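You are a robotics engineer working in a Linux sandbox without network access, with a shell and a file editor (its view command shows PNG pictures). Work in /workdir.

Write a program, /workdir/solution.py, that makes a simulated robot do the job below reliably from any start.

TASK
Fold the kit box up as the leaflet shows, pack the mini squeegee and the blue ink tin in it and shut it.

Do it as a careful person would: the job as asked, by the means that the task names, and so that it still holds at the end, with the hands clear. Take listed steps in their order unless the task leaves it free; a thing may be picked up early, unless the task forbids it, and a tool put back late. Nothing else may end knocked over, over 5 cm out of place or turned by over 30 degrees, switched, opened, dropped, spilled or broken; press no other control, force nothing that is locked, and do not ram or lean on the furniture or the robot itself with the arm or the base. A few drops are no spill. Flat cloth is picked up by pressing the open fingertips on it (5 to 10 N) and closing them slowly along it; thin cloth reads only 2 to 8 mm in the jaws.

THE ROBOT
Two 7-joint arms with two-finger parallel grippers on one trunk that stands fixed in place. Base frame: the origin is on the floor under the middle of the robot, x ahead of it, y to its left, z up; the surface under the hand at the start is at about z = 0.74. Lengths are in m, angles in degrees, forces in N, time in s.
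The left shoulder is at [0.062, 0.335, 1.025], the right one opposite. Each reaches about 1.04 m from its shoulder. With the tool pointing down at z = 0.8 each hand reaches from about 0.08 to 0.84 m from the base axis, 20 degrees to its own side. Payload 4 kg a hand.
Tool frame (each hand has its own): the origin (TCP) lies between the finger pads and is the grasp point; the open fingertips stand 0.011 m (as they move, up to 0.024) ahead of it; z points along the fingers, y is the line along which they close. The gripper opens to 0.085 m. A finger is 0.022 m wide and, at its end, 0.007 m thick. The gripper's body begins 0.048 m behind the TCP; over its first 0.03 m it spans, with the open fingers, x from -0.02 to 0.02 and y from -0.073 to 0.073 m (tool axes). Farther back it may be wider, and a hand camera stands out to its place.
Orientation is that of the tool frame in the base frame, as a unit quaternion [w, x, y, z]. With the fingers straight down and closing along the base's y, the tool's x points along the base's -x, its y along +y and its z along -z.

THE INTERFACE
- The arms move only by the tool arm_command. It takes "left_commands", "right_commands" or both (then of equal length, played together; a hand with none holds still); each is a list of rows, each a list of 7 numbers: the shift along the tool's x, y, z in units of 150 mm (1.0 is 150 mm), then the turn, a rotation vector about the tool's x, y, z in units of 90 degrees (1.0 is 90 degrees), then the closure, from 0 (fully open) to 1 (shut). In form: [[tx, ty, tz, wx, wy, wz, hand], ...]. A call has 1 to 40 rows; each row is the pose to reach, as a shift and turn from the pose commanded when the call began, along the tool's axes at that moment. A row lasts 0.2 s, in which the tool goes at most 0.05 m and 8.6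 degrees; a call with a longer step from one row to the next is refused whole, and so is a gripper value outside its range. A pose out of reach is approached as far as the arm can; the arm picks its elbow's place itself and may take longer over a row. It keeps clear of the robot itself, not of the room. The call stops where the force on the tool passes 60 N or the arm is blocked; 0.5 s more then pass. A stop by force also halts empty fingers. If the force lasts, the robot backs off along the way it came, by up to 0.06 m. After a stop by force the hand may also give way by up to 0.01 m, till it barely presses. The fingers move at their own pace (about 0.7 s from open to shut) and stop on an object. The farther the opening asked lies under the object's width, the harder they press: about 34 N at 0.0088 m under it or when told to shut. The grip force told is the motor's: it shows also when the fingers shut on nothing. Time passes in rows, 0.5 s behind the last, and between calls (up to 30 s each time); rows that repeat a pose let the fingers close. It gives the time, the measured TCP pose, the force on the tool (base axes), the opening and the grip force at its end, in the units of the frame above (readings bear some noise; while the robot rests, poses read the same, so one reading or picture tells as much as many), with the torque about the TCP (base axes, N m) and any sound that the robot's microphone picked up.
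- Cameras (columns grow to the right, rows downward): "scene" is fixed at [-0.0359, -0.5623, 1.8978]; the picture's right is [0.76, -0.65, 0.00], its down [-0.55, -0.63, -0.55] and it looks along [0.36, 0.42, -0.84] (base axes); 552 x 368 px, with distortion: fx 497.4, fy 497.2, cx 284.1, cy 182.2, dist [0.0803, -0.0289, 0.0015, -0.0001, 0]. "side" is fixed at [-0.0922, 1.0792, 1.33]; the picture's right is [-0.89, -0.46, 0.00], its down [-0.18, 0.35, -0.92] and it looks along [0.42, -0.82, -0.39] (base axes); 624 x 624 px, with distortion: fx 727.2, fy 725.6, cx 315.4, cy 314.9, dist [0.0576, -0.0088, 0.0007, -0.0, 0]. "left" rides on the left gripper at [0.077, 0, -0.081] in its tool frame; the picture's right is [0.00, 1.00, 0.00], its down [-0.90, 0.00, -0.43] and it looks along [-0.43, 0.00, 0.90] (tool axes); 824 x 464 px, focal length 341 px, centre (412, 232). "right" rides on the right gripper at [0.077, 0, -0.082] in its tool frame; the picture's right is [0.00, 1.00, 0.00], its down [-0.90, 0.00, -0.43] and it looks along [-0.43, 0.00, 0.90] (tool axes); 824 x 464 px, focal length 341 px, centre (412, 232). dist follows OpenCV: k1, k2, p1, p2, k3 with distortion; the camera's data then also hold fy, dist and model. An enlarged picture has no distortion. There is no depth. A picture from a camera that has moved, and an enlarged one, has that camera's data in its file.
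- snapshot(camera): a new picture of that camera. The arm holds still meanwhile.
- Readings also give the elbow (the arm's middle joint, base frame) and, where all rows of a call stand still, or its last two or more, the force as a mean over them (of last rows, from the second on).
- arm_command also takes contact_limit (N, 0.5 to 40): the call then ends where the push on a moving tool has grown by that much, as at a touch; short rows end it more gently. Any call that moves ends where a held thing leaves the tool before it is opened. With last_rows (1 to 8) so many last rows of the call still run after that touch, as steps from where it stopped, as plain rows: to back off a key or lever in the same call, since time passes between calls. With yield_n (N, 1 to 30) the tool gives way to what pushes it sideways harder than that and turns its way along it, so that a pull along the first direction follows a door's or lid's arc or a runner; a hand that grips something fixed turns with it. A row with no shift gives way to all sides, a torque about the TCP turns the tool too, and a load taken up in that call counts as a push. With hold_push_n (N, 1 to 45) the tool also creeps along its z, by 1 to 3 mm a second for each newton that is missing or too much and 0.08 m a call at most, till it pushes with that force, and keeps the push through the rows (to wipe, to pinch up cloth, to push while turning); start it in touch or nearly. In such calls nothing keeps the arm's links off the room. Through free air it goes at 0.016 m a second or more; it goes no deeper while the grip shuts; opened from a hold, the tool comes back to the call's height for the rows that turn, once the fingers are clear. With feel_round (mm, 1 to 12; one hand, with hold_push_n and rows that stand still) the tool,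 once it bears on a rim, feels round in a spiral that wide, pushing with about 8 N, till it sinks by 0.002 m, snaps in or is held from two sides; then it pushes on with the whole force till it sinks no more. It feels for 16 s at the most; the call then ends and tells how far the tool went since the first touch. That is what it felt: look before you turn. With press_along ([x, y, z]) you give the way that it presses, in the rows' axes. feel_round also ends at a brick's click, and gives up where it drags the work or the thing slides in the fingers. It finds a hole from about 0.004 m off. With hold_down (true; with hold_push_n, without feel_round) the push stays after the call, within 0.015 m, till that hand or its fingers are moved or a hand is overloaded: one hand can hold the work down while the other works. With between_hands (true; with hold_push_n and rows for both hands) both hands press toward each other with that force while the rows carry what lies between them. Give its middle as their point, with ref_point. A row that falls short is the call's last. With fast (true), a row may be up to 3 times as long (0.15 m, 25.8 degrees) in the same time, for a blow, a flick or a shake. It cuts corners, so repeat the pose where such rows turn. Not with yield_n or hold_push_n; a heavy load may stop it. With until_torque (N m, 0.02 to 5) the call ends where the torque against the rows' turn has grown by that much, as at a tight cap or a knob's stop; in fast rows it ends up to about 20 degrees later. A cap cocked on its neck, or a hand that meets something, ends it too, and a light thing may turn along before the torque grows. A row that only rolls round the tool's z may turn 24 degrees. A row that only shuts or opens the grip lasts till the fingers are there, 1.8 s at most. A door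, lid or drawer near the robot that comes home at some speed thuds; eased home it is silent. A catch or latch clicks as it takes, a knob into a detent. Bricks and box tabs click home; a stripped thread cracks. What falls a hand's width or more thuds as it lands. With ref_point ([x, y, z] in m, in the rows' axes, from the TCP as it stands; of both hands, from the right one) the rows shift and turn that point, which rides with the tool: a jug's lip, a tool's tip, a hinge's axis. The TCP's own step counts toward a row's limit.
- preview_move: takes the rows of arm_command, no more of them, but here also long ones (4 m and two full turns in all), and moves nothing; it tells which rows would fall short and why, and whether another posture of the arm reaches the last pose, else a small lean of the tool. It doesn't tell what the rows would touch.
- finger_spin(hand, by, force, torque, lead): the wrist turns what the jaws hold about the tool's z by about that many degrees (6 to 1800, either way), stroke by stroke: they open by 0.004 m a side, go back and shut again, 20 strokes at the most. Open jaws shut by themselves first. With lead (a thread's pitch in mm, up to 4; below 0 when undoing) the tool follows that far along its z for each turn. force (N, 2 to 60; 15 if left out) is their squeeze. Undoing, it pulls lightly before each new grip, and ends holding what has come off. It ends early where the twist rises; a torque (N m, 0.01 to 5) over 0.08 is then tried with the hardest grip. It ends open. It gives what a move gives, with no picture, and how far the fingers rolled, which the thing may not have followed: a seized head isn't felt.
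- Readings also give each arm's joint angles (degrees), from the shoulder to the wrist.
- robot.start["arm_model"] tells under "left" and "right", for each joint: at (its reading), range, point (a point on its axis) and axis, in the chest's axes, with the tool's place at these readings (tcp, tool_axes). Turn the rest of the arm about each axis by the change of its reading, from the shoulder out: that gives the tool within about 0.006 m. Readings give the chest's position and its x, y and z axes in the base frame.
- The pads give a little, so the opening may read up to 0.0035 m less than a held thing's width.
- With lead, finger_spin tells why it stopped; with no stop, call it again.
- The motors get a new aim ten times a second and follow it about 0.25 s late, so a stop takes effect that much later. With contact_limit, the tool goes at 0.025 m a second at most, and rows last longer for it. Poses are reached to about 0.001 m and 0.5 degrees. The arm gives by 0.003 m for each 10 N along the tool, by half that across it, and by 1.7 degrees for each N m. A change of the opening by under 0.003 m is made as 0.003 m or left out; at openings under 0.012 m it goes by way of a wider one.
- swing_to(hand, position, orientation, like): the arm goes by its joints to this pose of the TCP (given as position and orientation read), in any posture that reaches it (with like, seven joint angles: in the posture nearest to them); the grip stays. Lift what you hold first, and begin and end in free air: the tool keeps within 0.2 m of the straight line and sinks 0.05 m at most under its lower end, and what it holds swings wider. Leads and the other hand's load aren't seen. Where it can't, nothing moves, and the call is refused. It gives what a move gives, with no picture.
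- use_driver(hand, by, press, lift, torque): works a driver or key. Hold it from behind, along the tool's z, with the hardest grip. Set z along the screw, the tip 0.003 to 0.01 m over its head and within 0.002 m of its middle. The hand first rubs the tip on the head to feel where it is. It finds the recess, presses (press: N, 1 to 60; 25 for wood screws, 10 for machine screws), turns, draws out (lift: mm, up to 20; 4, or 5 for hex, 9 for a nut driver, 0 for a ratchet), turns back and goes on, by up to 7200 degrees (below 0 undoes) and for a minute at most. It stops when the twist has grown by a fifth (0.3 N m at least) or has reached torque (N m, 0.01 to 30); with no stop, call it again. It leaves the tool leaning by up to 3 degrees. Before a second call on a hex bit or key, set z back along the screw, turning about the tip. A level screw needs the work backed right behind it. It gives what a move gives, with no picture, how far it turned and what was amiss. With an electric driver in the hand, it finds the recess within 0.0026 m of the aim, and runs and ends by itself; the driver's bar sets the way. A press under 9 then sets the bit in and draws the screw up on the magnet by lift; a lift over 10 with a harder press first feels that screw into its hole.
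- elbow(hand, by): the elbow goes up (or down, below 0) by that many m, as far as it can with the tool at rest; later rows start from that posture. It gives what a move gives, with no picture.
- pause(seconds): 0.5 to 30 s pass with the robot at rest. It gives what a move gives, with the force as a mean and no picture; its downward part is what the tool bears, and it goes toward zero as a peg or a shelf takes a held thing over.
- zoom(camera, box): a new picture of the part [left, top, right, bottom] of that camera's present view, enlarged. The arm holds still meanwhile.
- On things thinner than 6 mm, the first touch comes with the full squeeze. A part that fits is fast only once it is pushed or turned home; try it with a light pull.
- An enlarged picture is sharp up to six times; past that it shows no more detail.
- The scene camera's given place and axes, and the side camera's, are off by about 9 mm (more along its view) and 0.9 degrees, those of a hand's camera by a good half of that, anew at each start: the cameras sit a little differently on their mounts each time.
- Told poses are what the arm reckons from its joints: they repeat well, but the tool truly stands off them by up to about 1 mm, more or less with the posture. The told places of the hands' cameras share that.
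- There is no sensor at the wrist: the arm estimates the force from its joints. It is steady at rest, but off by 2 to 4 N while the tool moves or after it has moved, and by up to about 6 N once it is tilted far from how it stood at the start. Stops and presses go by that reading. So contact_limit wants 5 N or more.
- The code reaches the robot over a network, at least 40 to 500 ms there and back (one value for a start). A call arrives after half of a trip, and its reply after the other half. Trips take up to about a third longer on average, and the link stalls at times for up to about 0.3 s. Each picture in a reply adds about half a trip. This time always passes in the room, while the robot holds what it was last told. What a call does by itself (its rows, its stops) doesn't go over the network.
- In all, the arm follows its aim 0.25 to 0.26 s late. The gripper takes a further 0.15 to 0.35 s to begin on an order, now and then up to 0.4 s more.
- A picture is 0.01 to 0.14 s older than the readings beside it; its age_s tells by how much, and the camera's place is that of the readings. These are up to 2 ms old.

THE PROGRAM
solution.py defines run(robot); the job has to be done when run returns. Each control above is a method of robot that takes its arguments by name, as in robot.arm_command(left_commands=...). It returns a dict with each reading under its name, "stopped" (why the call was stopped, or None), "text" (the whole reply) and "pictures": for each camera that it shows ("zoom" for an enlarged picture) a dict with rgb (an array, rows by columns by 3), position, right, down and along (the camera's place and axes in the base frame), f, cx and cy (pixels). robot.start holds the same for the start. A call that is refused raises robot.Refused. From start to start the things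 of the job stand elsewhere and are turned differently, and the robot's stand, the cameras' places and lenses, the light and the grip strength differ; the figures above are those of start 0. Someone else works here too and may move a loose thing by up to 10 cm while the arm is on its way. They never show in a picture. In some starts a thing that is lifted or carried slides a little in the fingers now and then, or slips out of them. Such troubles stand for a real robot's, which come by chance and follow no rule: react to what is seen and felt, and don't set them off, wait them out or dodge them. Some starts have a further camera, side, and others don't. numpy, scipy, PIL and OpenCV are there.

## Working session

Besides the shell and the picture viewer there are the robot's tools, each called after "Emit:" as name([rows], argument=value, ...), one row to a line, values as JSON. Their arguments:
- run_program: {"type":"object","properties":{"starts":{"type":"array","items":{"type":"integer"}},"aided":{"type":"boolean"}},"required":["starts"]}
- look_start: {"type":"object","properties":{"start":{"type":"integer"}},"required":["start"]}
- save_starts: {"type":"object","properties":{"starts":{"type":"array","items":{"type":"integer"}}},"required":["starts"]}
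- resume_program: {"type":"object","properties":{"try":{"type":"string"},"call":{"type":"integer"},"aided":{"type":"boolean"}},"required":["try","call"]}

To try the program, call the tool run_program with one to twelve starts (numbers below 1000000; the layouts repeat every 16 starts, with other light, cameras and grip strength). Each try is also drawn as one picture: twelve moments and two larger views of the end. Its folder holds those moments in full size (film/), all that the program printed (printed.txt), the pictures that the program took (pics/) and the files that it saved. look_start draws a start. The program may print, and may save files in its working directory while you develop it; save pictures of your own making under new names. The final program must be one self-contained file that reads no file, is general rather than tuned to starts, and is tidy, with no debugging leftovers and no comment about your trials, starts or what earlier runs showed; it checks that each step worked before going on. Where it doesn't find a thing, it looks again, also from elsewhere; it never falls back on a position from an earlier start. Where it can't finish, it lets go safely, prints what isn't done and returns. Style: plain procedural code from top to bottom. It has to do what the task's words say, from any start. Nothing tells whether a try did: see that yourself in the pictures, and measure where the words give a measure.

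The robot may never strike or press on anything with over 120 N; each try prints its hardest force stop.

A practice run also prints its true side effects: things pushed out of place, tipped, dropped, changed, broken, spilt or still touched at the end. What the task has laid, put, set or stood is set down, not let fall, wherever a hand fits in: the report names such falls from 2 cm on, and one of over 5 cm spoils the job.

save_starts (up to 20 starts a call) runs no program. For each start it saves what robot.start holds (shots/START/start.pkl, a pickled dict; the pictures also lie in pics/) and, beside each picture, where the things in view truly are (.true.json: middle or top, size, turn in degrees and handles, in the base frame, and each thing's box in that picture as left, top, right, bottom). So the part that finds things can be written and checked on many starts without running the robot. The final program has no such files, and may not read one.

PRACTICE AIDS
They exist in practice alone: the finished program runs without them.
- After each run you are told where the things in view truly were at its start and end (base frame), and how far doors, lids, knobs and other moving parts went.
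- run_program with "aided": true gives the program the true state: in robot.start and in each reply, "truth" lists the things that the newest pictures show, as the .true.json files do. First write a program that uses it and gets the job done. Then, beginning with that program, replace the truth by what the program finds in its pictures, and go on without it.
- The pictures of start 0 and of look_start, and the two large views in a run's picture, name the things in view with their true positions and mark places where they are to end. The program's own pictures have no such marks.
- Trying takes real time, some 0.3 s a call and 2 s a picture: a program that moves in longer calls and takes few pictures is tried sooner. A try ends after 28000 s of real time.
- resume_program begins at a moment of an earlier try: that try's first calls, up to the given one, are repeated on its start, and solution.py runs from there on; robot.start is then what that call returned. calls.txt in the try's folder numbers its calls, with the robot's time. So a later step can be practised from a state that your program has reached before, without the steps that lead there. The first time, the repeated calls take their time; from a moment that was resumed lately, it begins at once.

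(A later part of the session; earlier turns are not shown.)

```bash
cd /workdir && cat src/p4_place.py src/p6_shut.py
```

```text
# ---------------------------------------------------------------- finding things and making room

def look_from(hand, x, y, height):
    """A view from above, the camera on the hand's outer side."""
    travel({hand: upright(x, y, height, 90 if hand == 'left' else -90)})
    return look(hand)


def find_blank(views):
    for view in views:
        learn_card(view)
    if len(S.card) < 2:
        return False
    starts = [search_box(views, dict(x=460, y=150, yaw=0, mirror=mirror), 264, np.arange(-90, 90, 6))
              for mirror in (1, -1)]
    fits = [fit_box(views, start, True) for start in starts]
    S.box, mounts = max(fits, key=lambda fit: np.subtract(*agreement(views, *fit)))
    return convincing(views, S.box, mounts)


def survey():
    """Find the blank, the items, the table's edge and what stands behind; calibrate both cameras."""
    travel({'left': upright(490, 380, 300, 90), 'right': upright(490, -350, 300, -90)})
    views = [look('left'), look('right'), look_from('right', 480, -70, 300)]
    if not find_blank(views):
        views += [look_from('left', 500, 560, 320), look_from('right', 460, 100, 320)]
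        if not find_blank(views):
            raise GiveUp('the flat box is not to be seen')

    y = to_base([0, 58, 0])[1]
    close = []
    for spread, height, azimuth in ((210, 190, 0), (190, 140, 90)):
        travel({'left': upright(460, y + spread, height, azimuth),
                'right': upright(460, y - spread, height, -azimuth)}, 190)
        close += [look(hand) for hand in HANDS]
    S.box, S.mounts = fit_box(views + close, S.box, True)
    if not convincing(views + close, S.box):
        raise GiveUp('the flat box has not the shape that the leaflet shows')

    bare, seen = map_table(views + close)
    S.edge = MAP_X[np.argmax(patches(bare, 5)[:, abs(MAP_Y - 100) < 400].mean(1) > 0.3)]
    end = MAP_Y[np.argmax(patches(bare, 5)[abs(MAP_X - S.edge - 250) < 150].mean(0) > 0.5)]
    for name in ITEMS:
        S.items[name] = sight(name, views + close, (480, -50), 480)
    for name in ITEMS:
        if S.items[name] is None:
            search_item(name)
    free = bare | (distance_from(footprint(S.box)) < 10)
    for name, item in S.items.items():
        free |= np.linalg.norm(MAP - item[:2], axis=2) < ITEMS[name][0] / 2 + 20
    S.room = distance_from(patches(~free, 9) | (MAP < [S.edge, end]).any(2))
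    S.clearance = distance_from(patches(seen & ~free & (MAP > [S.edge + 300, end]).all(2), 9))


def work_place():
    """Between the arms, with room for a finger at the table's edge and for a hand at the leaflet."""
    blocked = (S.clearance[:, abs(MAP_Y - 40) < 200] == 0).any(1)
    behind = MAP_X[np.argmax(blocked)] if blocked.any() else MAP_X[-1]
    return {**S.box, 'x': max(S.edge + 175, min(behind - 205, 470)), 'y': 0, 'yaw': 0}


def slide_way(goal):
    """Places of the blank as it turns about its middle on its way to the goal."""
    def middle(box):
        return (box_axes(box) @ [0, 58, 0])[:2] + [box['x'], box['y']]
    a, b = [np.r_[middle(box), box['yaw']] for box in (S.box, goal)]
    way = []
    for x, y, yaw in np.linspace(a, b, int(np.linalg.norm((b - a) * [1, 1, 4]) / 30) + 2):
        x, y = np.array([x, y]) - middle({**goal, 'x': 0, 'y': 0, 'yaw': yaw})
        way.append({**goal, 'x': x, 'y': y, 'yaw': yaw})
    return way


def make_room(boxes):
    """Set aside each item that lies where the blank or the fingers at its edges will be."""
    gap = distance_from(np.any([footprint(box) for box in boxes], 0))
    for name in (TIN, SQUEEGEE):
        radius = np.hypot(*ITEMS[name][:2]) / 2 if name == SQUEEGEE else ITEMS[name][0] / 2
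        for attempt in range(5):
            if at_cell(gap, S.items[name]) > radius + 18:
                break
            if attempt == 4:
                raise GiveUp(f'the {name} stays in the way')
            pick_up(name, 30)
            reach = np.linalg.norm(MAP - shoulder('right'), axis=2)
            apart = np.linalg.norm(MAP - S.items[neighbour(name)][:2], axis=2)
            margin = np.min([gap - radius - 35, 10 * (S.room - radius - 35), S.clearance - 110,
                             apart - 120, reach - 310, 590 - reach], 0)
            cost = np.linalg.norm(MAP - S.items[name][:2], axis=2) + 50 * np.maximum(0, -margin)
            spot = MAP[np.unravel_index(cost.argmin(), cost.shape)]
            put_down(name, spot, bearing('right', spot), 0, 30)


def slide_blank(goal):
    """Draw the flat blank to the work place under two fingertips that keep an even push."""
    for attempt in range(6):
        off = np.array([S.box['x'] - goal['x'], S.box['y'] - goal['y'], 3 * S.box['yaw']])
        if np.linalg.norm(off) < 10 + 3 * attempt:
            return
        slip = to_box(np.array([goal['x'], goal['y'], TABLE]))[1] / 4
        grips = {S.front: np.array([0, -165 - min(slip, 0), 3]), S.rear: np.array([0, 285 - max(slip, 0), 3])}
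        axes = {hand: reaching(hand, to_base(point)) @ aim(90 * np.sign(point[1])) for hand, point in grips.items()}
        travel({hand: pose(point + 110 * UP, axes[hand], 85) for hand, point in grips.items()})
        locate(S.rear)
        travel({hand: pose(point + 12 * UP, axes[hand]) for hand, point in grips.items()}, 100)
        offsets = {}
        for hand, point in grips.items():
            touch(hand, pose(point - 10 * UP, axes[hand]))
            offsets[hand] = S.aim[hand][0] - to_base(point) - 5 * UP
        for box in [S.box] * 2 + slide_way(goal):
            move({hand: [(offsets[hand] + box_axes(box) @ point + [box['x'], box['y'], TABLE], axes[hand], 0)]
                  for hand, point in grips.items()}, 8)
            for hand in grips:
                offsets[hand][2] -= np.clip((23 - force(hand)[2]) / 3.5, -4, 4)
        move({hand: [(tool(hand)[0] + 20 * UP, axes[hand], 0)] for hand in grips})
        S.box = goal
        travel({S.front: over_front(), S.rear: over_back()})
        locate(S.rear)
    raise GiveUp('the blank does not slide to the work place')


# ---------------------------------------------------------------- handling the items

def search_item(name):
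    """Look for an item from above where it was last, then all over the table."""
    places = [(480, -200), (480, -400), (480, 0), (400, -100), (580, -300), (450, 150)]
    if S.items[name] is not None:
        places.insert(0, np.clip(S.items[name][:2] - [0, 40], [450, -450], [550, 150]))
    stand_by('left')
    for x, y in places:
        found = sight(name, [look_from('right', x, y, 280)], (x, y + 100), 400)
        if found is not None:
            S.items[name] = found
            return
    raise GiveUp(f'the {name} is not to be seen')


def neighbour(name):
    return TIN if name == SQUEEGEE else SQUEEGEE


def openness(name):
    """Maps of the distance from standing card and from the other item."""
    item, size = S.items[neighbour(name)], np.array(ITEMS[neighbour(name)][:2])
    covered = (abs((MAP - item[:2]) @ turn(UP, item[2])[:2, :2]) < size / 2).all(2)
    return distance_from(footprint(S.box, 15)), distance_from(covered)


def jaw_room(name, middle, azimuth, spaces):
    """The room round the jaws; the box's walls stand high enough to meet the wider knuckles."""
    line = np.outer(np.linspace(-1, 1, 13), heading(azimuth + 90))
    return min(at_cell(space, middle[:2] + (ITEMS[name][1] / 2 + reach) * line) for space, reach in zip(spaces, (26, 15)))


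def wrist_cost(item, azimuth):
    """How badly a turn of the right wrist suits its joint and the camera's distance from the leaflet."""
    twist = abs((azimuth - bearing('right', item) + 180) % 360 - 180)
    return twist / 10 + max(0, twist - 130) + 2 * max(0, 55 - at_cell(S.clearance, item[:2] + 90 * heading(azimuth)))


def grasp_azimuths(name):
    return S.items[name][2] + np.array([0, 180]) if name == SQUEEGEE else S.box['yaw'] + np.arange(0, 360, 15)


def grasp(name, spaces):
    """The pose that puts the open fingertips low on both sides of an item, and the room that they have."""
    item, width = S.items[name], ITEMS[name][1]
    rooms = {azimuth: jaw_room(name, item, azimuth, spaces) for azimuth in grasp_azimuths(name)}
    azimuth = min(rooms, key=lambda azimuth: wrist_cost(item, azimuth) + 10 * max(0, 30 - rooms[azimuth]))
    axes = reaching('right', item) @ upright(0, 0, 0, azimuth)[1]
    floor = 3 * (at_cell(distance_from(footprint(S.box)), item) < 1)
    tip = np.r_[item[:2], TABLE + floor + 4 + 0.4 * width * abs(axes[2, 1])]
    return tip - tip_length(width) * axes[:, 2], axes, width + np.clip(rooms[azimuth], 14, 26), rooms[azimuth]


def draw_clear(name, spaces):
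    """Draw an item that leaves no room for the jaws into the open, under the shut fingertips."""
    hand, item = 'right', S.items[name]

    def merit(way):
        spot = item[:2] + way[0] * heading(way[1])
        gap = min(at_cell(space, spot) for space in (*spaces, S.room)) - ITEMS[name][1] / 2
        room = max(jaw_room(name, spot, azimuth, spaces) for azimuth in grasp_azimuths(name))
        return min(room, 3 * gap, 26) - way[0] / 10

    def at(distance, height):
        return upright(*(item[:2] + (7 + distance) * heading(away)), height, azimuth, 0)

    far, away = max(((far, away) for far in range(10, 56, 5) for away in range(0, 360, 10)), key=merit)
    azimuth = min(away, away + 180, key=lambda azimuth: wrist_cost(item, azimuth))
    travel({hand: at(0, 60)})
    touch(hand, at(0, 8), 6, 4)
    height = fingertip(hand)[2]
    move({hand: [at(0, height)] * 3 + [at(far + 2, height)]}, 4, hold_push_n=9)
    move({hand: [shifted(hand, 90)]})
    S.items[name] = item + np.r_[far * heading(away), 0]


def pick_up(name, lift):
    """Grip an item across its width with the right hand and raise it."""
    hand, width, spaces, blocked = 'right', ITEMS[name][1], openness(name), 0
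    for _ in range(12):
        item = S.items[name]
        if np.linalg.norm(S.aim['left'][0][:2] - item[:2]) < 380:
            stand_by('left')
        position, axes, wide, _ = grasp(name, spaces)
        travel({hand: (position + 90 * UP, axes, wide)})
        seen = sight(name, [look(hand)], item, 170)
        if seen is None:
            search_item(name)
            continue
        S.items[name] = seen
        if np.linalg.norm(seen[:2] - item[:2]) > 15 or name == SQUEEGEE and abs(sin(seen[2] - item[2])) > 0.2:
            continue
        position, axes, wide, room = grasp(name, spaces)
        if room < 14 or blocked > 1:
            draw_clear(name, spaces)
            blocked = 0
            continue
        travel({hand: (position + 22 * UP, axes, wide)}, 90)
        if touch(hand, (position, axes, wide), 8, 4):
            blocked += 1
        else:
            move({hand: [shifted(hand, 0, width - 10)]})
            S.load = name if abs(opening(hand) - width) < 7 else None
            if S.load and not move({hand: [shifted(hand, lift)]}, 20) and abs(opening(hand) - width) < 7:
                return
            S.load = None
        move({hand: [shifted(hand, 0, wide)]})
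        move({hand: [shifted(hand, 90)]})
    raise GiveUp(f'the {name} does not stay in the jaws')


def put_down(name, spot, azimuth, floor, height):
    """Carry the held item to a spot, set it down, and see where it lies. False if it slipped out."""
    hand, width = 'right', ITEMS[name][1]
    position, axes, _ = upright(*spot, floor + 4, azimuth, width)
    above = (height - floor) * UP
    lost = move({hand: way_over(hand, (position + above, axes, width - 10), height)}, 25, 6) or opening(hand) < width - 7
    if not lost:
        held = sight(name, [look(hand)], spot, 100, height)
        if held is not None and np.linalg.norm(held[:2] - spot) < 35:
            position[:2] += spot - held[:2]
        lost = move({hand: [(position + above, axes, width - 10), (position + 16 * UP, axes, width - 10)]}, 15)
    if not lost:
        touch(hand, (position - 6 * UP, axes, width - 10), 6, 3)
        lost = opening(hand) < width - 7
    S.load = None
    S.items[name] = np.r_[tool(hand)[0][:2], azimuth]
    move({hand: [shifted(hand, 0, width + 12)]})
    move({hand: [shifted(hand, TABLE + 135 - S.aim[hand][0][2])]}, 25)
    seen = sight(name, [look(hand)], S.items[name], 170, floor)
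    if seen is None:
        search_item(name)
    else:
        S.items[name] = seen
    return not lost


# ---------------------------------------------------------------- packing and shutting

def lies_well(name):
    """Whether an item lies inside the box, clear of where the wings and the flap come down."""
    item = S.items[name]
    u, v, _ = to_box(np.r_[item[:2], TABLE])
    slant = item[2] - S.box['yaw']
    half_u, half_v = (26, 26) if name == TIN else (45 * abs(cos(slant)) + 21 * abs(sin(slant)),
                                                   45 * abs(sin(slant)) + 21 * abs(cos(slant)))
    return abs(u) + half_u < 74 and (5 if name == SQUEEGEE else -56) < v - half_v and v + half_v < 60


def look_into_box():
    travel({'right': over_front() if S.front == 'right' else over_back()})
    locate('right')


def pack(name, v, azimuth):
    for _ in range(5):
        pick_up(name, 75)
        set_down = put_down(name, to_base([0, v, 0])[:2], S.box['yaw'] + azimuth, 3, 75)
        look_into_box()
        if set_down and lies_well(name):
            return
    raise GiveUp(f'the {name} does not come to lie in the box')


def pack_items():
    stand_by('left')
    look_into_box()
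    pack(SQUEEGEE, 31, 0)
    pack(TIN, -24, 90)


def lid_point(back, lid, distance, behind=1.5):
    """A point of the lid, with the back wall and the lid bent by these angles."""
    slope = back + lid
    return np.array([0, 71.6 + 58 * cos(back) + distance * cos(slope) + behind * sin(slope),
                     1.5 + 58 * sin(back) + distance * sin(slope) - behind * cos(slope)])


def lid_pose(point, lean=4, width=85, depth=0, back=0):
    return pose(point, aim(0, 0, lean), width, (0, 1), depth, back)


def lift_lid():
    """Drag the lid's end up by friction, then lay the finger under it."""
    hand = S.rear
    travel({hand: lid_pose((0, 312, 24))}, 200 if S.box.get('lid') else 130)
    move({hand: [lid_pose((0, 262.6 + 50 * cos(a), 50 * sin(a) - 15)) for a in range(45, 86, 10)]
          + [lid_pose((0, 266, 30)), lid_pose((0, 266, 8))]}, 7)
    touch(hand, lid_pose((0, 266, -10)), 14, 2)
    floor = fingertip(hand, 85, (0, 1))[2] - 0.3
    move({hand: [lid_pose((0, 266, floor)), lid_pose((0, 256, floor))]}, 4)
    edge = fingertip(hand, 85, (0, 1))[1] - 264.1
    lag = np.clip((8.1 + edge) * 9 / max(force(hand)[1], 1), 6, 11)
    move({hand: [lid_pose((0, 129.6 + edge + (134.5 - lag) * cos(a), floor + 134.5 * sin(a))) for a in range(0, 25, 3)]}, 8)
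    move({hand: [lid_pose(lid_point(back, lid, distance), lean, back=up) for back, lid, distance, lean, up in
                 ((1, 25, 128, 18, 2), (2, 26, 128, 32, 3), (4, 27, 128, 46, 6), (5, 27, 129, 58, 10))]}, 6, 6)
    move({hand: [lid_pose(lid_point(back, 27, distance), 60) for back, distance in ((7, 118), (12, 110))]}, 6, 6)
    S.box.update({'back': 18, 'lid': 27})


def swing_lid():
    """One finger pushes the lid over while the other passes the flap and tucks it in."""
    hand, width = S.rear, 62

    def tuck(back, lid, flap):
        slope = back + lid + flap
        point = lid_point(back, lid, 133, 0) + [0, 28 * cos(slope) + 1.5 * sin(slope), 28 * sin(slope) - 1.5 * cos(slope)]
        lean = 180 - back - lid - np.degrees(np.arcsin((28 * sin(flap) - 1.5 * cos(flap) + 1.5) / width))
        return pose(point, aim(0, 0, lean), width, (0, -1))

    backs = np.linspace(S.box['back'], 90, 9)
    lids = np.maximum(np.interp(backs, [25, 45, 90], [27, 31, 57]), min(S.box['lid'], 57))
    move({hand: [lid_pose(lid_point(back, lid, 109), 60) for back, lid in zip(backs, lids)]}, 8)
    move({hand: [lid_pose(lid_point(90, 57, 93), 50, narrower) for narrower in (85, 80, 74, 68, width, width)]}, 8)
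    move({hand: [lid_pose(lid_point(90, 57, 93), 16, width)]})
    for stage in (((90, 57, 55), (88, 59, 70), (86, 61, 85)), ((84, 63, 100), (84, 63, 118)),
                  ((85, 69, 120), (86, 76, 120), (86, 80, 118))):
        move({hand: [tuck(*angles) for angles in stage]}, 5, 4)
    hinge = lid_point(88, 78, 0)
    distance = (fingertip(hand, width, (0, 1)) - hinge) @ (lid_point(88, 78, 1) - hinge)
    move({hand: [lid_pose(lid_point(88, 78, distance), lean, width + wider)
                 for lean, wider in ((-7, 5), (0, 10), (25, 10))]}, 5, 5)
    move({hand: [lid_pose(lid_point(90, lid, distance - 6.5), 20, width + 10, 6.5) for lid in (78, 82, 86, 89, 91.5)]}, 3)
    wait(12)
    move({hand: [shifted(hand, 10)]}, 3)
    move({hand: [shifted(hand, 190)]}, 20)


def inspect_lid():
    """From the side, with both hands off the box, find how the back wall, lid and flap stand."""
    travel({S.rear: pose((-130, 20, 230), aim(180, -10), 85)}, 250)
    travel({S.front: pose((0, -260, 130), aim(-90), 85)})
    wait(5)
    view = look(S.rear)
    kind = np.where(kinds(view) > 0, 1, -1.0 * (view['light'] > 42))
    stances = [{'back': 90, 'lid': 90, 'flap': 88}] + [
        {'back': back, 'lid': lid, 'flap': flap}
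        for back in range(0, 91, 10) for lid in range(0, 81, 10) for flap in (-20, 20, 60)]
    S.box.update(max(stances, key=lambda stance: kind[silhouette(view, {**S.box, **stance}) > 0].sum()))
    locate(S.rear)


def shut_lid():
    travel({S.front: over_front(), S.rear: over_back()})
    for _ in range(4):
        hold(S.front, (58, -68, 60), aim(0, 0, -72), 0, 35, (0, -1), 6.5)
        if S.box.get('back', 0) + S.box.get('lid', 0) < 30:
            lift_lid()
        else:
            travel({S.rear: lid_pose(lid_point(S.box['back'], S.box['lid'], 109) + [0, 110, 0], 60)}, 250)
        swing_lid()
        inspect_lid()
        if S.box['back'] + S.box['lid'] > 174:
            return
    raise GiveUp('the lid does not stay shut')


def clear_hands():
    """Set down what is still held, let go of the card and take both hands up and away."""
    if S.load:
        touch('right', shifted('right', TABLE + 18 - S.aim['right'][0][2]), 6, 4)
        move({'right': [shifted('right', 0, ITEMS[S.load][1] + 12)]})
    for hand in HANDS:
        if hand not in S.pressing and opening(hand) < 20:
            move({hand: [shifted(hand, 0, 25)]})
        stand_by(hand)


def prepare():
    survey()
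    S.front, S.rear = ('right', 'left') if S.box['mirror'] > 0 else ('left', 'right')
    goal = work_place()
    make_room(slide_way(goal))
    slide_blank(goal)


STEPS = (('finding the things and making room', prepare), ('raising the sides', raise_sides),
         ('folding the ears in', fold_ears), ('locking the front wall', fold_front),
         ('raising the wings', raise_wings), ('raising the flap', raise_flap),
         ('packing the squeegee and the tin', pack_items), ('shutting the lid', shut_lid))


def run(robot):
    S.robot, S.reply, S.clicks, S.load, S.edge = robot, robot.start, 0, None, 0
    S.aim = {hand: (*tool(hand), 85) for hand in HANDS}
    S.mounts = {hand: np.zeros(6) for hand in HANDS}
    S.pressing, S.card, S.items = set(), {}, {}
    for number, (_, step) in enumerate(STEPS):
        try:
            step()
        except (GiveUp, robot.Refused) as trouble:
            print(f'Stopped: {trouble}. Not done:', '; '.join(what for what, _ in STEPS[number:]) + '.')
            break
    else:
        print('The box is folded, packed and shut.')
    try:
        clear_hands()
    except (GiveUp, robot.Refused) as trouble:
        print(f'The hands could not be taken fully away: {trouble}.')
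```

```bash
cd /workdir && cat src/p3_see.py src/dev.py build.py exp2.py; cat tmp/e4.py; cat show.sh
```

```text
# ---------------------------------------------------------------- seeing

MAP_X, MAP_Y = np.arange(120.0, 860, 4), np.arange(-600.0, 700, 4)
MAP = np.dstack(np.meshgrid(MAP_X, MAP_Y, indexing='ij'))
FINGER_SHAPE = np.array([(100, 265), (190, 265), (275, 350), (412, 400), (412, 464), (150, 464), (100, 360)])


def look(hand):
    """A hand camera's view. Its warmth, log(red / blue), is high on card and low on the table."""
    picture = S.robot.snapshot(camera=hand)['pictures'][hand]
    red, green, blue = cv2.split(cv2.GaussianBlur(picture['rgb'].astype(np.float32), (0, 0), 1) + 4)
    return dict(hand=hand, warmth=np.log(red / blue), redness=np.log(red / green),
                light=np.maximum(red, blue), position=1000 * np.array(picture['position']),
                axes=np.c_[picture['right'], picture['down'], picture['along']],
                f=picture['f'], centre=np.array([picture['cx'], picture['cy']]) - 0.5)


def project(view, points, mounts=None):
    """Pixels and depths of points. A mount is a camera's shift and turn from its told place."""
    mount = (mounts or S.mounts)[view['hand']]
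    local = ((points - view['position']) @ view['axes'] - mount[:3]) \
        @ Rotation.from_rotvec(np.radians(mount[3:])).as_matrix()
    depth = np.maximum(local[..., 2], 1)
    return view['centre'] + view['f'] * local[..., :2] / depth[..., None], depth


def read(image, pixels, outside=np.nan, order=1):
    return map_coordinates(image, [pixels[..., 1], pixels[..., 0]], order=order, cval=outside)


def top_view(view, image, grid, height=0, outside=np.nan):
    """The image's values on a level grid of points."""
    points = np.dstack([grid, np.full(grid.shape[:2], TABLE + height)])
    return read(image, project(view, points)[0], outside)


def learn_card(view):
    """The card's colour in this camera, found by its contrast with the table."""
    middle = MAP[40:140, 60:300]
    warmth, redness = top_view(view, view['warmth'], middle), top_view(view, view['redness'], middle)
    card = abs(warmth - np.nanpercentile(warmth, 25) - 0.8) < 0.2
    if card.sum() < 300:
        return False
    S.card[view['hand']] = dict(warmth=np.median(warmth[card]), redness=np.median(redness[card]))
    return True


def tint(view, kind):
    return view[kind] - S.card[view['hand']][kind]


def kinds(view):
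    """1 where the picture shows card, -1 where it shows the table, 0 elsewhere."""
    warmth = tint(view, 'warmth')
    return ((abs(warmth - 0.13) < 0.3) * 1.0 - (warmth < -0.57)) * (view['light'] > 42)


def silhouette(view, box, mounts=None):
    mask = np.zeros(view['warmth'].shape, np.uint8)
    for face in panel_faces(box):
        corners = np.clip(project(view, face, mounts)[0], -1e5, 1e5)
        cv2.fillPoly(mask, [np.round(8 * corners).astype(np.int32)], 1, shift=3)
    return mask


def silhouette_points(view, box, mounts=None):
    """The model's outer edge in a view: panels, points of the blank, pixels, normals and depths."""
    mask = silhouette(view, box, mounts)
    (pixels, depth), (ahead, _), (above, _) = [
        project(view, placed(box, OWNERS, SAMPLES + step), mounts) for step in (0, WAYS, 1.5 * UP)]
    index = np.tile(np.arange(len(pixels)), 2)
    across = unit(ahead - pixels)[:, ::-1] * [1, -1]
    normal = np.vstack([across, -across])
    face = np.sign(((above - pixels)[index] * normal).sum(1, keepdims=True))
    edge = pixels[index] + face * (above - pixels)[index]
    bare = np.all([read(mask, edge + k * normal, 1, 0) == 0 for k in (2.5, 4, 6, 9)], 0) & (depth[index] > 40)
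    index = index[bare]
    return OWNERS[index], SAMPLES[index] + 1.5 * face[bare] * UP, edge[bare], normal[bare], depth[index]


def agreement(views, box, mounts=None):
    """How many points of the model's outer edge the views bear out, and how many they deny."""
    good = bad = 0
    for view in views:
        _, _, edge, normal, _ = silhouette_points(view, box, mounts)
        inside, outside = read(kinds(view), np.array([edge - 4 * normal, edge + 4 * normal]), 0, 0)
        good += ((inside > 0) & (outside < 0)).sum()
        bad += ((inside < 0) | (outside > 0)).sum()
    return good, bad


def edge_matches(view, box, mounts, reach):
    """Pair points of the model's outer edge with the nearest step from card to table."""
    owners, points, edge, normal, depth = silhouette_points(view, box, mounts)
    steps = np.arange(-reach - 4, reach + 5)
    line = edge[:, None] + steps[:, None] * normal[:, None]
    level, kind = read(tint(view, 'warmth'), line) + 0.38, read(kinds(view), line, 0, 0)
    before, after = level[:, 4:-5], level[:, 5:-4]
    found = (before > 0) & (after <= 0) & (kind[:, :-9] > 0) & (kind[:, 9:] < 0)
    offset = np.where(found, steps[4:-5] + before / np.maximum(before - after, 1e-6), np.inf)
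    offset = offset[np.arange(len(offset)), abs(offset).argmin(1)]
    hit = np.isfinite(offset)
    target = edge[hit] + offset[hit, None] * normal[hit]
    return view, owners[hit], points[hit], target, normal[hit] / np.hypot(0.5, 170 / depth[hit, None])


def fit_box(views, box, calibrate=False):
    """Fit the box's place and its bent creases, and if asked the cameras' mounts, to the views."""
    names = ['x', 'y', 'yaw'] + [name for name in PANELS if box.get(name)]
    prior = np.r_[[box[name] for name in names], np.zeros(12 * calibrate)]
    spread = np.r_[20, 20, 5, [3] * (len(names) - 3), np.tile([3, 3, 4, 0.3, 0.3, 0.3], 2 * calibrate)]

    def unpack(x):
        return {**box, **dict(zip(names, x))}, dict(zip(HANDS, x[-12:].reshape(2, 6))) if calibrate else S.mounts

    def costs(x, matches, scale):
        model, mounts = unpack(x)
        miss = np.concatenate([((project(view, placed(model, owners, points), mounts)[0] - target) * weight).sum(1)
                               for view, owners, points, target, weight in matches])
        return np.r_[np.sign(miss) * scale * np.sqrt(np.log1p((miss / scale) ** 2)), (x - prior) / spread]

    x = prior
    for reach, scale in ((28, 10), (16, 5), (10, 3), (6, 1.5), (5, 1.5)):
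        matches = [edge_matches(view, *unpack(x), reach) for view in views]
        x = least_squares(costs, x, args=(matches, scale), x_scale=spread, max_nfev=12).x
    return unpack(x)


def search_box(views, box, span, yaws):
    """The place, within span of the box's, where its panels best cover the card in the views."""
    images = [cv2.GaussianBlur(np.where(kinds(view) < 0, -3, kinds(view)), (0, 0), 3) for view in views]
    middles = np.array([np.r_[np.mean(panel[3], 0), 1.5] for panel in PANELS.values()])
    inner = (SAMPLES + 10 * unit(middles[OWNERS] - SAMPLES))[::5]
    steps = np.arange(-span, span + 1, 12.0)
    shifts = np.array([(x, y, 0) for x in steps for y in steps])
    best = (-np.inf, box)
    for yaw in yaws:
        points = placed({**box, 'yaw': yaw}, OWNERS[::5], inner) + shifts[:, None]
        score = sum(read(image, project(view, points)[0], 0, 0).sum(1) for view, image in zip(views, images))
        if score.max() > best[0]:
            x, y, _ = shifts[score.argmax()]
            best = (score.max(), {**box, 'x': box['x'] + x, 'y': box['y'] + y, 'yaw': yaw})
    return best[1]


def convincing(views, box, mounts=None):
    good, bad = agreement(views, box, mounts)
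    return good >= 25 and good > 2.5 * bad


def bend_seen(view, box, name, expected):
    """The angle of a crease that suits the view best; the expected one where it can't tell."""
    kind = kinds(view)

    def merit(angle):
        return kind[silhouette(view, {**box, name: angle}) > 0].sum() - 8 * abs(angle - expected)
    return max(range(expected + 20, -50, -4), key=merit)


def locate(hand, expected=None):
    """Look at the box and update its place and the creases in expected, which were just worked."""
    expected = expected or {}
    for _ in range(3):
        view = look(hand)
        start = {**S.box, **expected}
        for search in (False, True):
            box = search_box([view], start, 120, start['yaw'] + np.arange(-30, 31, 5)) if search else start
            for _ in range(2 if expected else 1):
                for name, angle in expected.items():
                    box = {**box, name: bend_seen(view, box, name, angle)}
                box = fit_box([view], box)[0]
            if convincing([view], box):
                S.box = box
                return view
        move({hand: [shifted(hand, 70, 85)]})
    raise GiveUp('the box is not to be seen where it was')


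def sight(name, views, around, span, floor=0):
    """An item's place (x, y, direction of its length) near a point, if a view shows it whole."""
    length, width, height = ITEMS[name]
    step = 1.0 if span < 200 else 2.0
    steps = np.arange(-span, span, step)
    grid = np.dstack(np.meshgrid(steps + around[0], steps + around[1], indexing='ij'))
    best = (24, None)
    for view in views:
        if name == TIN:
            colour = tint(view, 'warmth') < -1.05
        else:
            colour = (tint(view, 'warmth') > 0.05) & (tint(view, 'redness') > 0.14)
        mask = top_view(view, 1.0 * colour * (view['light'] > 30), grid, floor + height / 2, 0) > 0.5
        mask = cv2.morphologyEx(np.uint8(mask & (grid[..., 0] > S.edge)), cv2.MORPH_CLOSE, np.ones((3, 3)))
        for contour in cv2.findContours(mask, cv2.RETR_EXTERNAL, cv2.CHAIN_APPROX_SIMPLE)[0]:
            (column, line), (a, b), angle = cv2.minAreaRect(contour)
            misfit = abs(step * max(a, b) - length) + abs(step * min(a, b) - width)
            if name == SQUEEGEE:
                misfit += 30 * max(0, 0.8 - cv2.contourArea(contour) / max(a * b, 1))
            if misfit < best[0]:
                best = (misfit, np.r_[grid[0, 0] + step * np.array([line, column]), (90 * (a > b) - angle) % 180])
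    return best[1]


def footprint(box, height=0):
    """The map's cells under those panels of the box that reach above this height."""
    mask = np.zeros(MAP.shape[:2], np.uint8)
    for face in panel_faces(box):
        if face[:, 2].max() > TABLE + height:
            cv2.fillPoly(mask, [np.round((face[:, 1::-1] - MAP[0, 0, ::-1]) / 4).astype(np.int32)], 1)
    return mask > 0


def patches(cells, size):
    """Those of the cells that fill squares of this size."""
    return cv2.morphologyEx(np.uint8(cells), cv2.MORPH_OPEN, np.ones((size, size))) > 0


def distance_from(cells):
    return 4 * np.minimum(cv2.distanceTransform(np.uint8(~cells), cv2.DIST_L2, 5), 250)


def at_cell(image, points):
    """A map's value at a point, or its least value at several."""
    return read(image, (np.atleast_2d(points)[:, 1::-1] - MAP[0, 0, ::-1]) / 4, 0).min()


def map_table(views):
    """Where the bare table shows, and what has been seen at all, past the open fingers."""
    bare, seen = np.zeros((2, *MAP.shape[:2]), bool)
    for view in views:
        fingers = np.zeros(view['warmth'].shape, np.uint8)
        for side in (-1, 1):
            cv2.fillPoly(fingers, [np.int32(FINGER_SHAPE * [side, 1] + [view['centre'][0], 0])], 1)
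        warmth = top_view(view, np.where(fingers, np.nan, tint(view, 'warmth')), MAP)
        bare |= warmth < -0.55
        seen |= np.isfinite(warmth)
    return bare, seen




# ================================================================ development only
import pickle, zlib, base64, sys, traceback
np.set_printoptions(suppress=True, precision=1, linewidth=220)
_LOG = open('log.txt', 'w'); _CALLS = open('moves.txt', 'w'); _T = {}; _SEEN = {}; _N = [0]; _V = []
def log(*a): print('%3d t=%.0f' % (_N[0], S.reply['t']), *a, file=_LOG, flush=True)
class _Robot:
    def __init__(s, r): s.r = r; s.start = r.start; s.Refused = r.Refused
    def __getattr__(s, name):
        def call(**kw):
            r = getattr(s.r, name)(**kw); _N[0] += 1
            if r.get('truth') is not None and name in ('snapshot', 'zoom'):
                x = r['truth']; _T.clear(); _T.update({y['name']: y for y in (x['things'] if isinstance(x, dict) else x)})
                _V.append((_N[0], kw['camera']))
            if name == 'elbow': print(_N[0], r['t'], 'elbow', kw['hand'], '[0]', np.round(r[kw['hand'] + '_joint angles']).astype(int), file=_CALLS, flush=True)
            if name == 'arm_command':
                f = sys._getframe(1); who = []
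                while f and len(who) < 6: who.append('%s:%d' % (f.f_code.co_name, f.f_lineno)); f = f.f_back
                who = ' '.join(w for w in who if w.split(':')[0] not in ('move', 'run', '_run', '<module>', 'go', 'prepare', '_run_code'))[:44]
                ex = [l.replace('out of reach, approached as far as the arm can','OOR')[:150] for l in r['text'].split('\n') if l and not l.startswith(('t:', 'left_', 'right_', 'chest', 'left joints allow', 'right joints allow', 'stops so far')) and 'by as much as was asked' not in l and 'left the tool' not in l]
                if ex: log('>>', who, ex)
                for h in HANDS:
                    if h + '_commands' in kw:
                        p = 1000 * np.array(r[h + '_position']); ok = hasattr(S, 'box')
                        print(_N[0], r['t'], who, h, to_box(p) if ok else p, box_axes(S.box).T @ r[h + '_contact_force'] if ok else '', round(1000 * r[h + '_gripper_width'], 1), np.round(r[h + '_joint angles']).astype(int), (r['stopped'] or '')[-0:50], file=_CALLS, flush=True)
            return r
        return call
def _true_name(n):
    lr = lambda s: 'left' if s * S.box['mirror'] < 0 else 'right'
    if isinstance(n, str): return 'kit box ' + dict(front='front wall', top='wall top', inner='inner wall', back='back wall', lid='lid', flap='lid flap', base='')[n]
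    return 'kit box ' + {'side': '%s side' % lr(n[1]), 'wing': '%s lid wing' % lr(n[1]), 'ear': '%s %s ear' % (lr(n[1]), 'back' if n[-1] > 0 else 'front')}[n[0]]
def _short(n): return n if isinstance(n, str) else n[0][0] + ''.join('+' if k > 0 else '-' for k in n[1:])
def compare(tag):
    out = []
    piv = {'': (0, 0), ' left side': (-86.4, 0), ' right side': (86.4, 0), ' front wall': (0, -71.6), ' back wall': (0, 71.6)}
    if abs(_T.get('kit box back wall', {}).get('now', 9)) < 2:
        piv[' lid'] = (0, 129.6)
        if abs(_T.get('kit box lid', {}).get('now', 9)) < 2: piv.update({' lid flap': (0, 262.6), ' left lid wing': (-82, 196.3), ' right lid wing': (82, 196.3)})
    A = [(np.array(_T['kit box' + n]['pivot' if n else 'centre'][:2]) * 1000, q) for n, q in piv.items() if 'kit box' + n in _T]
    if len(A) >= 3:
        Q = np.array([q for _, q in A], float); A = np.array([a for a, _ in A]); a = A - A.mean(0); q = Q - Q.mean(0)
        yaw = np.degrees(np.arctan2((q[:, 0] * a[:, 1] - q[:, 1] * a[:, 0]).sum(), (q * a).sum())); c = A.mean(0) - turn(UP, yaw)[:2, :2] @ Q.mean(0)
        out.append('err %.1f %.1f %.1f' % (S.box['x'] - c[0], S.box['y'] - c[1], (S.box['yaw'] - yaw + 90) % 180 - 90))
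    for n in PANELS:
        t = _T.get(_true_name(n), {}).get('now'); e = S.box.get(n, 0); old = _SEEN.get(n, (0, 0))
        if abs(e - old[0]) > 2.5 or t is not None and abs(t - old[1]) > 2.5:
            out.append('%s=%.0f/%s' % (_short(n), e, '?' if t is None else '%.0f' % t)); _SEEN[n] = (e, old[1] if t is None else t)
    log(tag, '(%.1f %.1f %.1f)' % (S.box['x'], S.box['y'], S.box['yaw']), *out)
def _state(): return {k: (np.uint8(np.clip(v, 0, 255)) if k in ('room', 'clearance') else v) for k, v in vars(S).items() if k not in ('robot', 'reply')}
_locate, _sight, _survey, _look, _run = locate, sight, survey, look, run
_PICS = []; _EXP = [None]
def look(hand):
    v = _look(hand); _PICS.append((_N[0], hand, pickle.dumps((getattr(S, 'box', None), S.mounts, S.card)), dict(_T), _EXP[0]))
    pickle.dump(_PICS, open('looks.pkl', 'wb')); return v
def locate(hand, expected=None):
    _EXP[0] = expected; v = _locate(hand, expected); _EXP[0] = None; compare('%-12s %s' % (sys._getframe(1).f_code.co_name, '%d/%d' % agreement([v], S.box))); return v
def sight(name, views, around, span, floor=0):
    r = _sight(name, views, around, span, floor); t = _T.get(name)
    log('sight', name[-3:], sys._getframe(1).f_code.co_name, r, '' if t is None or r is None else 'err %s z=%.0f tilt=%s' % (np.r_[r[:2] - 1000 * np.array(t['centre'][:2]), (name != TIN) * ((r[2] - t['yaw'] + 90) % 180 - 90)], 1000 * t['centre'][2] - 740, t.get('tilt')))
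    return r
def survey():
    _survey(); compare('survey'); log('edge', S.edge, 'work', work_place()['x'], 'mirror', S.box['mirror'], S.mounts)
    cv2.imwrite('map.png', np.hstack([np.uint8(np.clip(m * 2, 0, 255))[::-1, ::-1] for m in (S.room, S.clearance)]))
def _wrap(k, step):
    def go():
        if k < FIRST or k > LAST: return
        if k == FIRST and STATE:
            vars(S).update(pickle.loads(zlib.decompress(base64.b64decode(STATE)))); S.room = S.room.astype(float); S.clearance = S.clearance.astype(float)
        pickle.dump((_N[0], _state()), open('state%d.pkl' % k, 'wb')); log('STEP', k, step.__name__)
        step()
        pickle.dump((_N[0], _state()), open('state%d.pkl' % (k + 1), 'wb'))
    return go
STEPS = tuple((w, _wrap(k, s)) for k, (w, s) in enumerate(STEPS))
def run(robot):
    _N[0] = CALL0
    try: _run(_Robot(robot))
    except Exception: traceback.print_exc(file=sys.stdout); raise
    log('END clicks', S.clicks)
def film(names, shots):
    """pictures after each move made inside the named functions"""
    global move
    inner = move
    def move(*a, **k):
        r = inner(*a, **k); f = sys._getframe(1); who = f.f_code.co_name
        if who in names:
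            for c in shots:
                c = getattr(S, c, c)
                if c in HANDS: p = S.robot.snapshot(camera=c)['pictures'][c]
                else:
                    cam = S.robot.start['pictures'].get(c) or _CAMS[c]; d = np.c_[cam['right'], cam['down'], cam['along']].T @ (to_base(np.array(_FOCUS[:3], float)) / 1000 - cam['position'])
                    x, y, h = cam['cx'] + cam['f'] * d[0] / d[2], cam['cy'] + cam['f'] * d[1] / d[2], cam['f'] * _FOCUS[3] / 1000 / d[2]
                    p = S.robot.zoom(camera=c, box=[int(max(0, x - h)), int(max(0, y - .8 * h)), int(x + h), int(y + .8 * h)])['pictures']['zoom']
                cv2.imwrite('f_%s_%03d_%s%d.png' % (c, _N[0], who, f.f_lineno), p['rgb'][..., ::-1])
            log(who, f.f_lineno, *['%s=%.0f' % (_short(n), _T[_true_name(n)]['now']) for n in PANELS if 'now' in _T.get(_true_name(n), {}) and n in _WATCH])
        return r
"""build.py [final | LAST | RUN START FIRST LAST]"""
import sys,glob,pickle,zlib,base64
code=''.join(open(f).read() for f in sorted(glob.glob('src/p[0-9]_*.py')))
a=sys.argv[1:]
if a!=['final']:
    first,last,state,call=0,99,'',0
    if len(a)==1: last=int(a[0])
    if len(a)==4:
        first,last=int(a[2]),int(a[3]); d='runs/%03d_start%s'%(int(a[0]),a[1])
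        call,st=pickle.load(open(f'{d}/state{first}.pkl','rb')); state=base64.b64encode(zlib.compress(pickle.dumps(st),9)).decode(); print('resume',d[5:],'call',call)
    code+=open('src/dev.py').read()+f'FIRST, LAST, CALL0 = {first}, {last}, {call}\nSTATE = "{state}"\n'
open('solution.py','w').write(code); compile(code,'solution.py','exec')
import os
if os.environ.get('X'): open('solution.py','a').write(open(os.environ['X']).read())
"""exp2.py RUN START CALL FILE [final box keys]: experiment go() from the state at that call"""
import sys,glob,pickle,zlib,base64,os
run,start,call,f=sys.argv[1:5]; call=int(call); d='runs/%03d_start%s'%(int(run),start)
sts=[pickle.load(open(g,'rb')) for g in sorted(glob.glob(d+'/state*.pkl'))]; st=[s for c,s in sts if c<=call][-1]
L=[x for x in pickle.load(open(d+'/looks.pkl','rb')) if x[0]>call]
if L: st['box'],st['mounts'],st['card']=pickle.loads(L[0][2])
st.pop('aim')
import json
cams={}
for c in ('scene','side'):
    if os.path.exists(f'{d}/pics/000_{c}.json'): j=json.load(open(f'{d}/pics/000_{c}.json')); cams[c]={k:j[k] for k in ('position','right','down','along','f','cx','cy')}
code=''.join(open(g).read() for g in sorted(glob.glob('src/p[0-9]_*.py')))+open('src/dev.py').read()
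code+=f'FIRST, LAST, CALL0, STATE = 0, 99, {call}, "{base64.b64encode(zlib.compress(pickle.dumps(st),9)).decode()}"\n_CAMS={cams}\n'+'''
_FOCUS=(0,-65,35,110); _WATCH=('front','top','inner'); _CAM='side'
def peek(tag, cam=None, hand=None):
    c = cam or _CAM
    if c in HANDS: p = S.robot.snapshot(camera=c)['pictures'][c]
    else:
        k = _CAMS[c]; d = np.c_[k['right'], k['down'], k['along']].T @ (to_base(np.array(_FOCUS[:3], float)) / 1000 - k['position'])
        x, y, h = k['cx'] + k['f'] * d[0] / d[2], k['cy'] + k['f'] * d[1] / d[2], k['f'] * _FOCUS[3] / 1000 / d[2]
        p = S.robot.zoom(camera=c, box=[int(max(0, x - h)), int(max(0, y - .8 * h)), int(x + h), int(y + .8 * h)])['pictures']['zoom']
    h = hand or S.front; b = _T.get('kit box') or _T.get('kit box inside')
    log('%-10s' % tag, *['%s=%.0f' % (_short(n), _T[_true_name(n)]['now']) for n in _WATCH if 'now' in _T.get(_true_name(n), {})], 'w=%.1f/%.0fN' % (opening(h), S.reply[h + '_gripper_force']), force(h), 'clicks', S.clicks,
        '' if b is None else 'box %s %s' % (to_box(1000 * np.array(b['centre'])), b.get('yaw')))
'''+open(f).read()+'''
def _go():
    vars(S).update(pickle.loads(zlib.decompress(base64.b64decode(STATE)))); S.room = S.room.astype(float); S.clearance = S.clearance.astype(float)
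    for h in HANDS: S.aim[h] = (*tool(h), 0 if opening(h) < 3 else min(85, opening(h)))
    go()
STEPS = (('experiment', _go),)
def clear_hands(): pass
'''
open('solution.py','w').write(code); compile(code,'s','exec'); print(d[5:],call)
_move = move
def move(*a, **k):
    r = _move(*a, **k); f = sys._getframe(1)
    if f.f_code.co_name in ('tip_inner_wall', 'roll_inner_wall', 'prop_front_wall'): peek('%s%d' % (f.f_code.co_name[:4], f.f_lineno), 'scene')
    return r
def raise_front(): pass
def go():
    S.pressing = {S.rear}; S.load = None
    locate(S.front, {'front': 48, 'top': 8, 'inner': 20})
    fold_front()
#!/bin/bash
# show.sh RUN : short logs
for d in runs/$1_start*; do echo "== $d: $(tail -2 $d/printed.txt | cut -c1-150)"; cut -c1-200 $d/log.txt | sed 's/(1 is at the shoulder)//' | awk '/OOR/{n++; if(n>4) next} {print}' | grep -v " hold  \|STEP\|${2:-zzzz}"; python3 elb.py 520 ${d#runs/} | tail -n +2; done
```

```bash
cd /workdir && for d in runs/046_start* runs/048_start*; do echo "== $d"; grep -E "raise_sides|fold_ears|raise_front|fold_front" $d/log.txt | grep -v ">>" | grep -v STEP | cut -c1-170; done
```

```text
== runs/046_start0
 84 t=162 raise_sides  128/0 (481.9 2.0 1.6) err -0.8 0.2 -0.4 s-=95/94 e--=-38/-38 e-+=-38/-38
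104 t=214 raise_sides  143/0 (481.5 2.7 2.1) err -0.4 0.1 -0.2 s+=95/95 e+-=-40/-41 e++=-41/-41
114 t=267 fold_ears    140/0 (481.7 3.3 2.1) err -0.5 -0.1 -0.3 s-=91/90 e-+=85/88 s+=90/90 e++=86/87
136 t=343 fold_ears    100/0 (483.7 2.7 1.9) err 0.3 0.6 -0.2 e--=86/87 e+-=86/88
155 t=386 raise_front  146/0 (484.6 2.1 2.1) err 0.2 0.3 0.0 front=48/47 top=2/10 inner=21/15 e-+=94/88
172 t=428 fold_front   106/0 (485.8 2.1 1.8) err 1.2 0.5 -0.1 front=90/90 top=90/81 inner=90/99 e--=83/90
== runs/046_start1
== runs/046_start10
 87 t=154 raise_sides  117/1 (504.5 6.8 -0.1) err 0.4 0.5 -0.2 s-=92/91 e--=-43/-26 e-+=-25/-26
106 t=202 raise_sides  130/1 (503.5 8.7 0.6) err 0.7 0.4 -0.2 s+=92/92 e+-=-36/-30 e++=-29/-30
116 t=248 fold_ears    119/0 (504.2 9.2 0.7) err 1.0 0.1 0.0 s-=88/87 e-+=85/87 s+=89/88 e+-=-42/-30 e++=85/86
138 t=318 fold_ears    100/0 (505.5 8.4 0.4) err 1.1 1.4 -0.2 e--=85/88 e+-=86/87
157 t=358 raise_front  140/0 (504.1 6.7 0.6) err -1.3 0.0 0.1 front=49/49 top=16/10 inner=9/16 e-+=93/87
175 t=396 fold_front   103/0 (505.6 7.5 0.1) err 0.0 1.2 -0.3 front=91/90 top=90/79 inner=90/100 s-=91/89 e+-=82/90
== runs/046_start14
 89 t=158 raise_sides  136/0 (438.3 5.8 0.1) err -0.3 0.2 -0.1 s-=95/94 e--=-38/-38 e-+=-39/-38
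108 t=207 raise_sides  143/0 (437.6 7.0 0.6) err -0.2 0.3 -0.1 s+=94/94 e+-=-38/-38 e++=-39/-38
118 t=257 fold_ears    136/0 (437.9 7.9 0.6) err -0.3 0.2 -0.1 s-=90/90 e-+=86/86 s+=90/90 e++=86/86
140 t=330 fold_ears    108/0 (439.6 7.2 0.4) err 0.2 1.1 -0.1 e--=86/87 e+-=85/87
159 t=373 raise_front  87/1 (441.2 6.8 0.6) err 1.6 1.1 0.2 front=48/46 top=14/25 inner=10/2 e-+=93/86
177 t=413 fold_front   51/1 (441.1 2.1 0.3) err 0.8 -3.3 -0.1 front=95/90 top=90/82 inner=90/98
== runs/046_start2
== runs/046_start7
 91 t=161 raise_sides  119/0 (469.4 10.2 -1.6) err -0.4 -0.4 -0.1 s-=96/94 e--=-38/-38 e-+=-38/-38
111 t=210 raise_sides  132/0 (469.0 11.5 -1.0) err 0.4 -0.0 0.1 s+=95/95 e+-=-38/-41 e++=-40/-41
121 t=258 fold_ears    116/1 (469.6 12.3 -1.0) err 0.0 -0.1 0.0 s-=90/90 e-+=85/88 s+=91/90 e++=85/87
144 t=331 fold_ears    97/0 (470.5 10.3 -1.4) err 0.3 -0.0 -0.0 e--=86/87 e+-=86/87
163 t=372 raise_front  111/0 (470.6 9.7 -1.2) err -0.2 -0.4 0.3 front=48/46 top=1/10 inner=22/15 e-+=94/88
181 t=410 fold_front   65/0 (471.8 9.7 -1.7) err 0.6 0.0 -0.1 front=87/90 top=90/81 inner=90/98 e--=85/90 e+-=85/90
== runs/048_start1
== runs/048_start11
 89 t=160 raise_sides  123/0 (469.3 8.9 -1.7) err -1.2 -0.2 0.1 s-=95/93 e--=-34/-35 e-+=-35/-35
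108 t=210 raise_sides  142/0 (469.5 10.6 -1.1) err -0.2 0.3 0.2 s+=94/94 e+-=-35/-36 e++=-35/-36
118 t=259 fold_ears    145/0 (469.9 11.2 -1.2) err -0.5 0.2 0.1 s-=88/88 e-+=85/87 s+=88/88 e++=85/85
141 t=334 fold_ears    95/0 (471.7 9.1 -1.4) err 0.2 0.8 0.1 e--=86/87 e+-=85/87
160 t=376 raise_front  110/0 (473.4 8.7 -1.1) err 1.2 0.6 0.4 front=48/47 top=5/8 inner=18/17 e-+=91/87
183 t=424 fold_front   94/0 (473.4 7.4 -2.0) err 1.8 0.7 0.1 front=92/90 top=90/93 inner=90/86 e--=82/90 s+=92/90
== runs/048_start12
== runs/048_start13
 71 t=130 raise_sides  128/0 (471.2 5.3 -2.1) err -1.2 0.0 -0.2 s-=92/91 e--=-33/-26 e-+=-26/-26
 90 t=178 raise_sides  140/0 (470.5 6.4 -1.5) err -0.3 0.0 -0.1 s+=94/94 e+-=-38/-38 e++=-37/-38
100 t=225 fold_ears    125/0 (471.1 7.1 -1.6) err -0.6 0.4 -0.1 s-=87/86 e-+=85/88 s+=89/89 e++=86/85
122 t=297 fold_ears    97/0 (472.2 6.3 -1.7) err 0.0 0.9 -0.1 e--=86/86 e+-=86/86
141 t=337 raise_front  134/0 (473.1 6.1 -1.6) err 0.5 0.7 0.2 front=49/49 top=19/7 inner=8/21 e-+=94/88
176 t=403 fold_front   45/1 (473.9 3.6 -2.6) err 1.8 -1.0 -0.1 front=53/52 top=70/34 inner=80/73 s+=91/89
217 t=479 fold_front   40/3 (475.6 2.8 -3.3) err 3.1 -1.6 -0.4 top=17/23 inner=73/58 s-=88/91 s+=96/92
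258 t=555 fold_front   43/1 (474.4 4.6 -3.6) err 2.3 -0.4 -0.2 top=12/18
== runs/048_start2
 73 t=158 raise_sides  125/0 (471.6 5.9 0.0) err 0.5 0.4 0.1 s-=95/94 e--=-38/-38 e-+=-38/-38
 93 t=214 raise_sides  138/0 (471.2 7.1 0.5) err 0.6 0.5 0.2 s+=95/95 e+-=-39/-40 e++=-41/-40
103 t=266 fold_ears    127/0 (471.3 7.9 0.5) err -0.1 0.5 0.1 s-=89/88 e-+=86/87 s+=88/88 e++=86/87
125 t=347 fold_ears    95/0 (472.7 6.4 0.1) err 0.5 0.3 0.1 e--=86/88 e+-=85/87
144 t=396 raise_front  133/0 (474.4 4.5 -0.1) err 1.2 -1.0 -0.2 front=49/46 top=6/24 inner=15/2 e-+=91/87 s+=91/89
163 t=445 fold_front   71/0 (473.9 5.9 -0.0) err 0.0 0.6 -0.0 front=90/90 top=90/88 inner=90/92 e+-=83/90
== runs/048_start5
 88 t=167 raise_sides  123/0 (465.2 7.8 0.9) err 0.1 -0.3 0.0 s-=95/94 e--=-38/-38 e-+=-39/-38
109 t=220 raise_sides  141/0 (464.4 9.1 1.4) err 0.3 0.1 -0.1 s+=95/95 e+-=-40/-40 e++=-40/-40
119 t=269 fold_ears    139/0 (464.8 10.0 1.3) err 0.1 0.3 0.0 s-=88/88 e-+=85/86 s+=89/89 e++=86/87
141 t=343 fold_ears    105/0 (466.5 8.5 1.0) err 1.1 0.1 -0.1 e--=86/87 e+-=86/87
160 t=385 raise_front  154/0 (467.0 8.1 1.2) err 1.2 0.0 0.4 front=47/46 top=0/16 inner=24/9 e-+=93/86
179 t=430 fold_front   89/0 (466.9 7.8 1.1) err 0.3 0.1 0.0 front=91/90 top=90/92 inner=90/88 s-=91/90
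== runs/048_start8
 91 t=189 raise_sides  120/0 (472.1 8.6 -1.1) err -0.3 0.3 -0.1 s-=96/94 e--=-38/-38 e-+=-38/-38
111 t=244 raise_sides  138/0 (471.9 9.6 -0.8) err 0.4 0.2 0.3 s+=95/95 e+-=-40/-41 e++=-41/-40
121 t=294 fold_ears    136/0 (472.6 10.7 -0.8) err 0.4 0.4 0.2 s-=90/88 e--=-42/-38 e-+=86/86 s+=89/89 e++=85/87
143 t=373 fold_ears    101/0 (473.8 9.3 -1.3) err 1.1 0.7 -0.0 e--=86/86 e+-=86/87
162 t=419 raise_front  133/0 (474.9 9.1 -0.9) err 1.2 0.8 0.4 front=46/47 top=16/13 inner=10/12 e-+=92/86
182 t=469 fold_front   43/0 (476.1 9.2 -1.2) err 1.7 0.9 0.1 front=91/90 top=90/94 inner=90/86 e--=87/90 s+=92/90 e+-=84/90
== runs/048_start9
 74 t=165 raise_sides  123/0 (445.7 6.9 -0.5) err 0.0 -0.4 -0.1 s-=93/93 e--=-34/-33 e-+=-33/-33
 93 t=222 raise_sides  139/0 (444.9 7.7 -0.0) err 0.7 -0.1 -0.1 s+=94/94 e+-=-37/-37 e++=-37/-37
103 t=274 fold_ears    133/0 (445.4 8.0 0.0) err 0.5 -0.3 0.0 s-=88/88 e-+=85/86 s+=90/90 e++=85/88
125 t=355 fold_ears    106/0 (447.1 6.7 -0.3) err 1.3 0.1 -0.1 e--=86/87 e+-=86/87
144 t=406 raise_front  99/0 (447.7 5.8 -0.1) err 1.2 -0.6 0.3 front=49/46 top=4/24 inner=19/3 e-+=93/86
165 t=461 fold_front   50/0 (448.9 1.7 -0.2) err 1.5 -3.9 0.1 front=95/90 top=90/91 inner=90/88
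```

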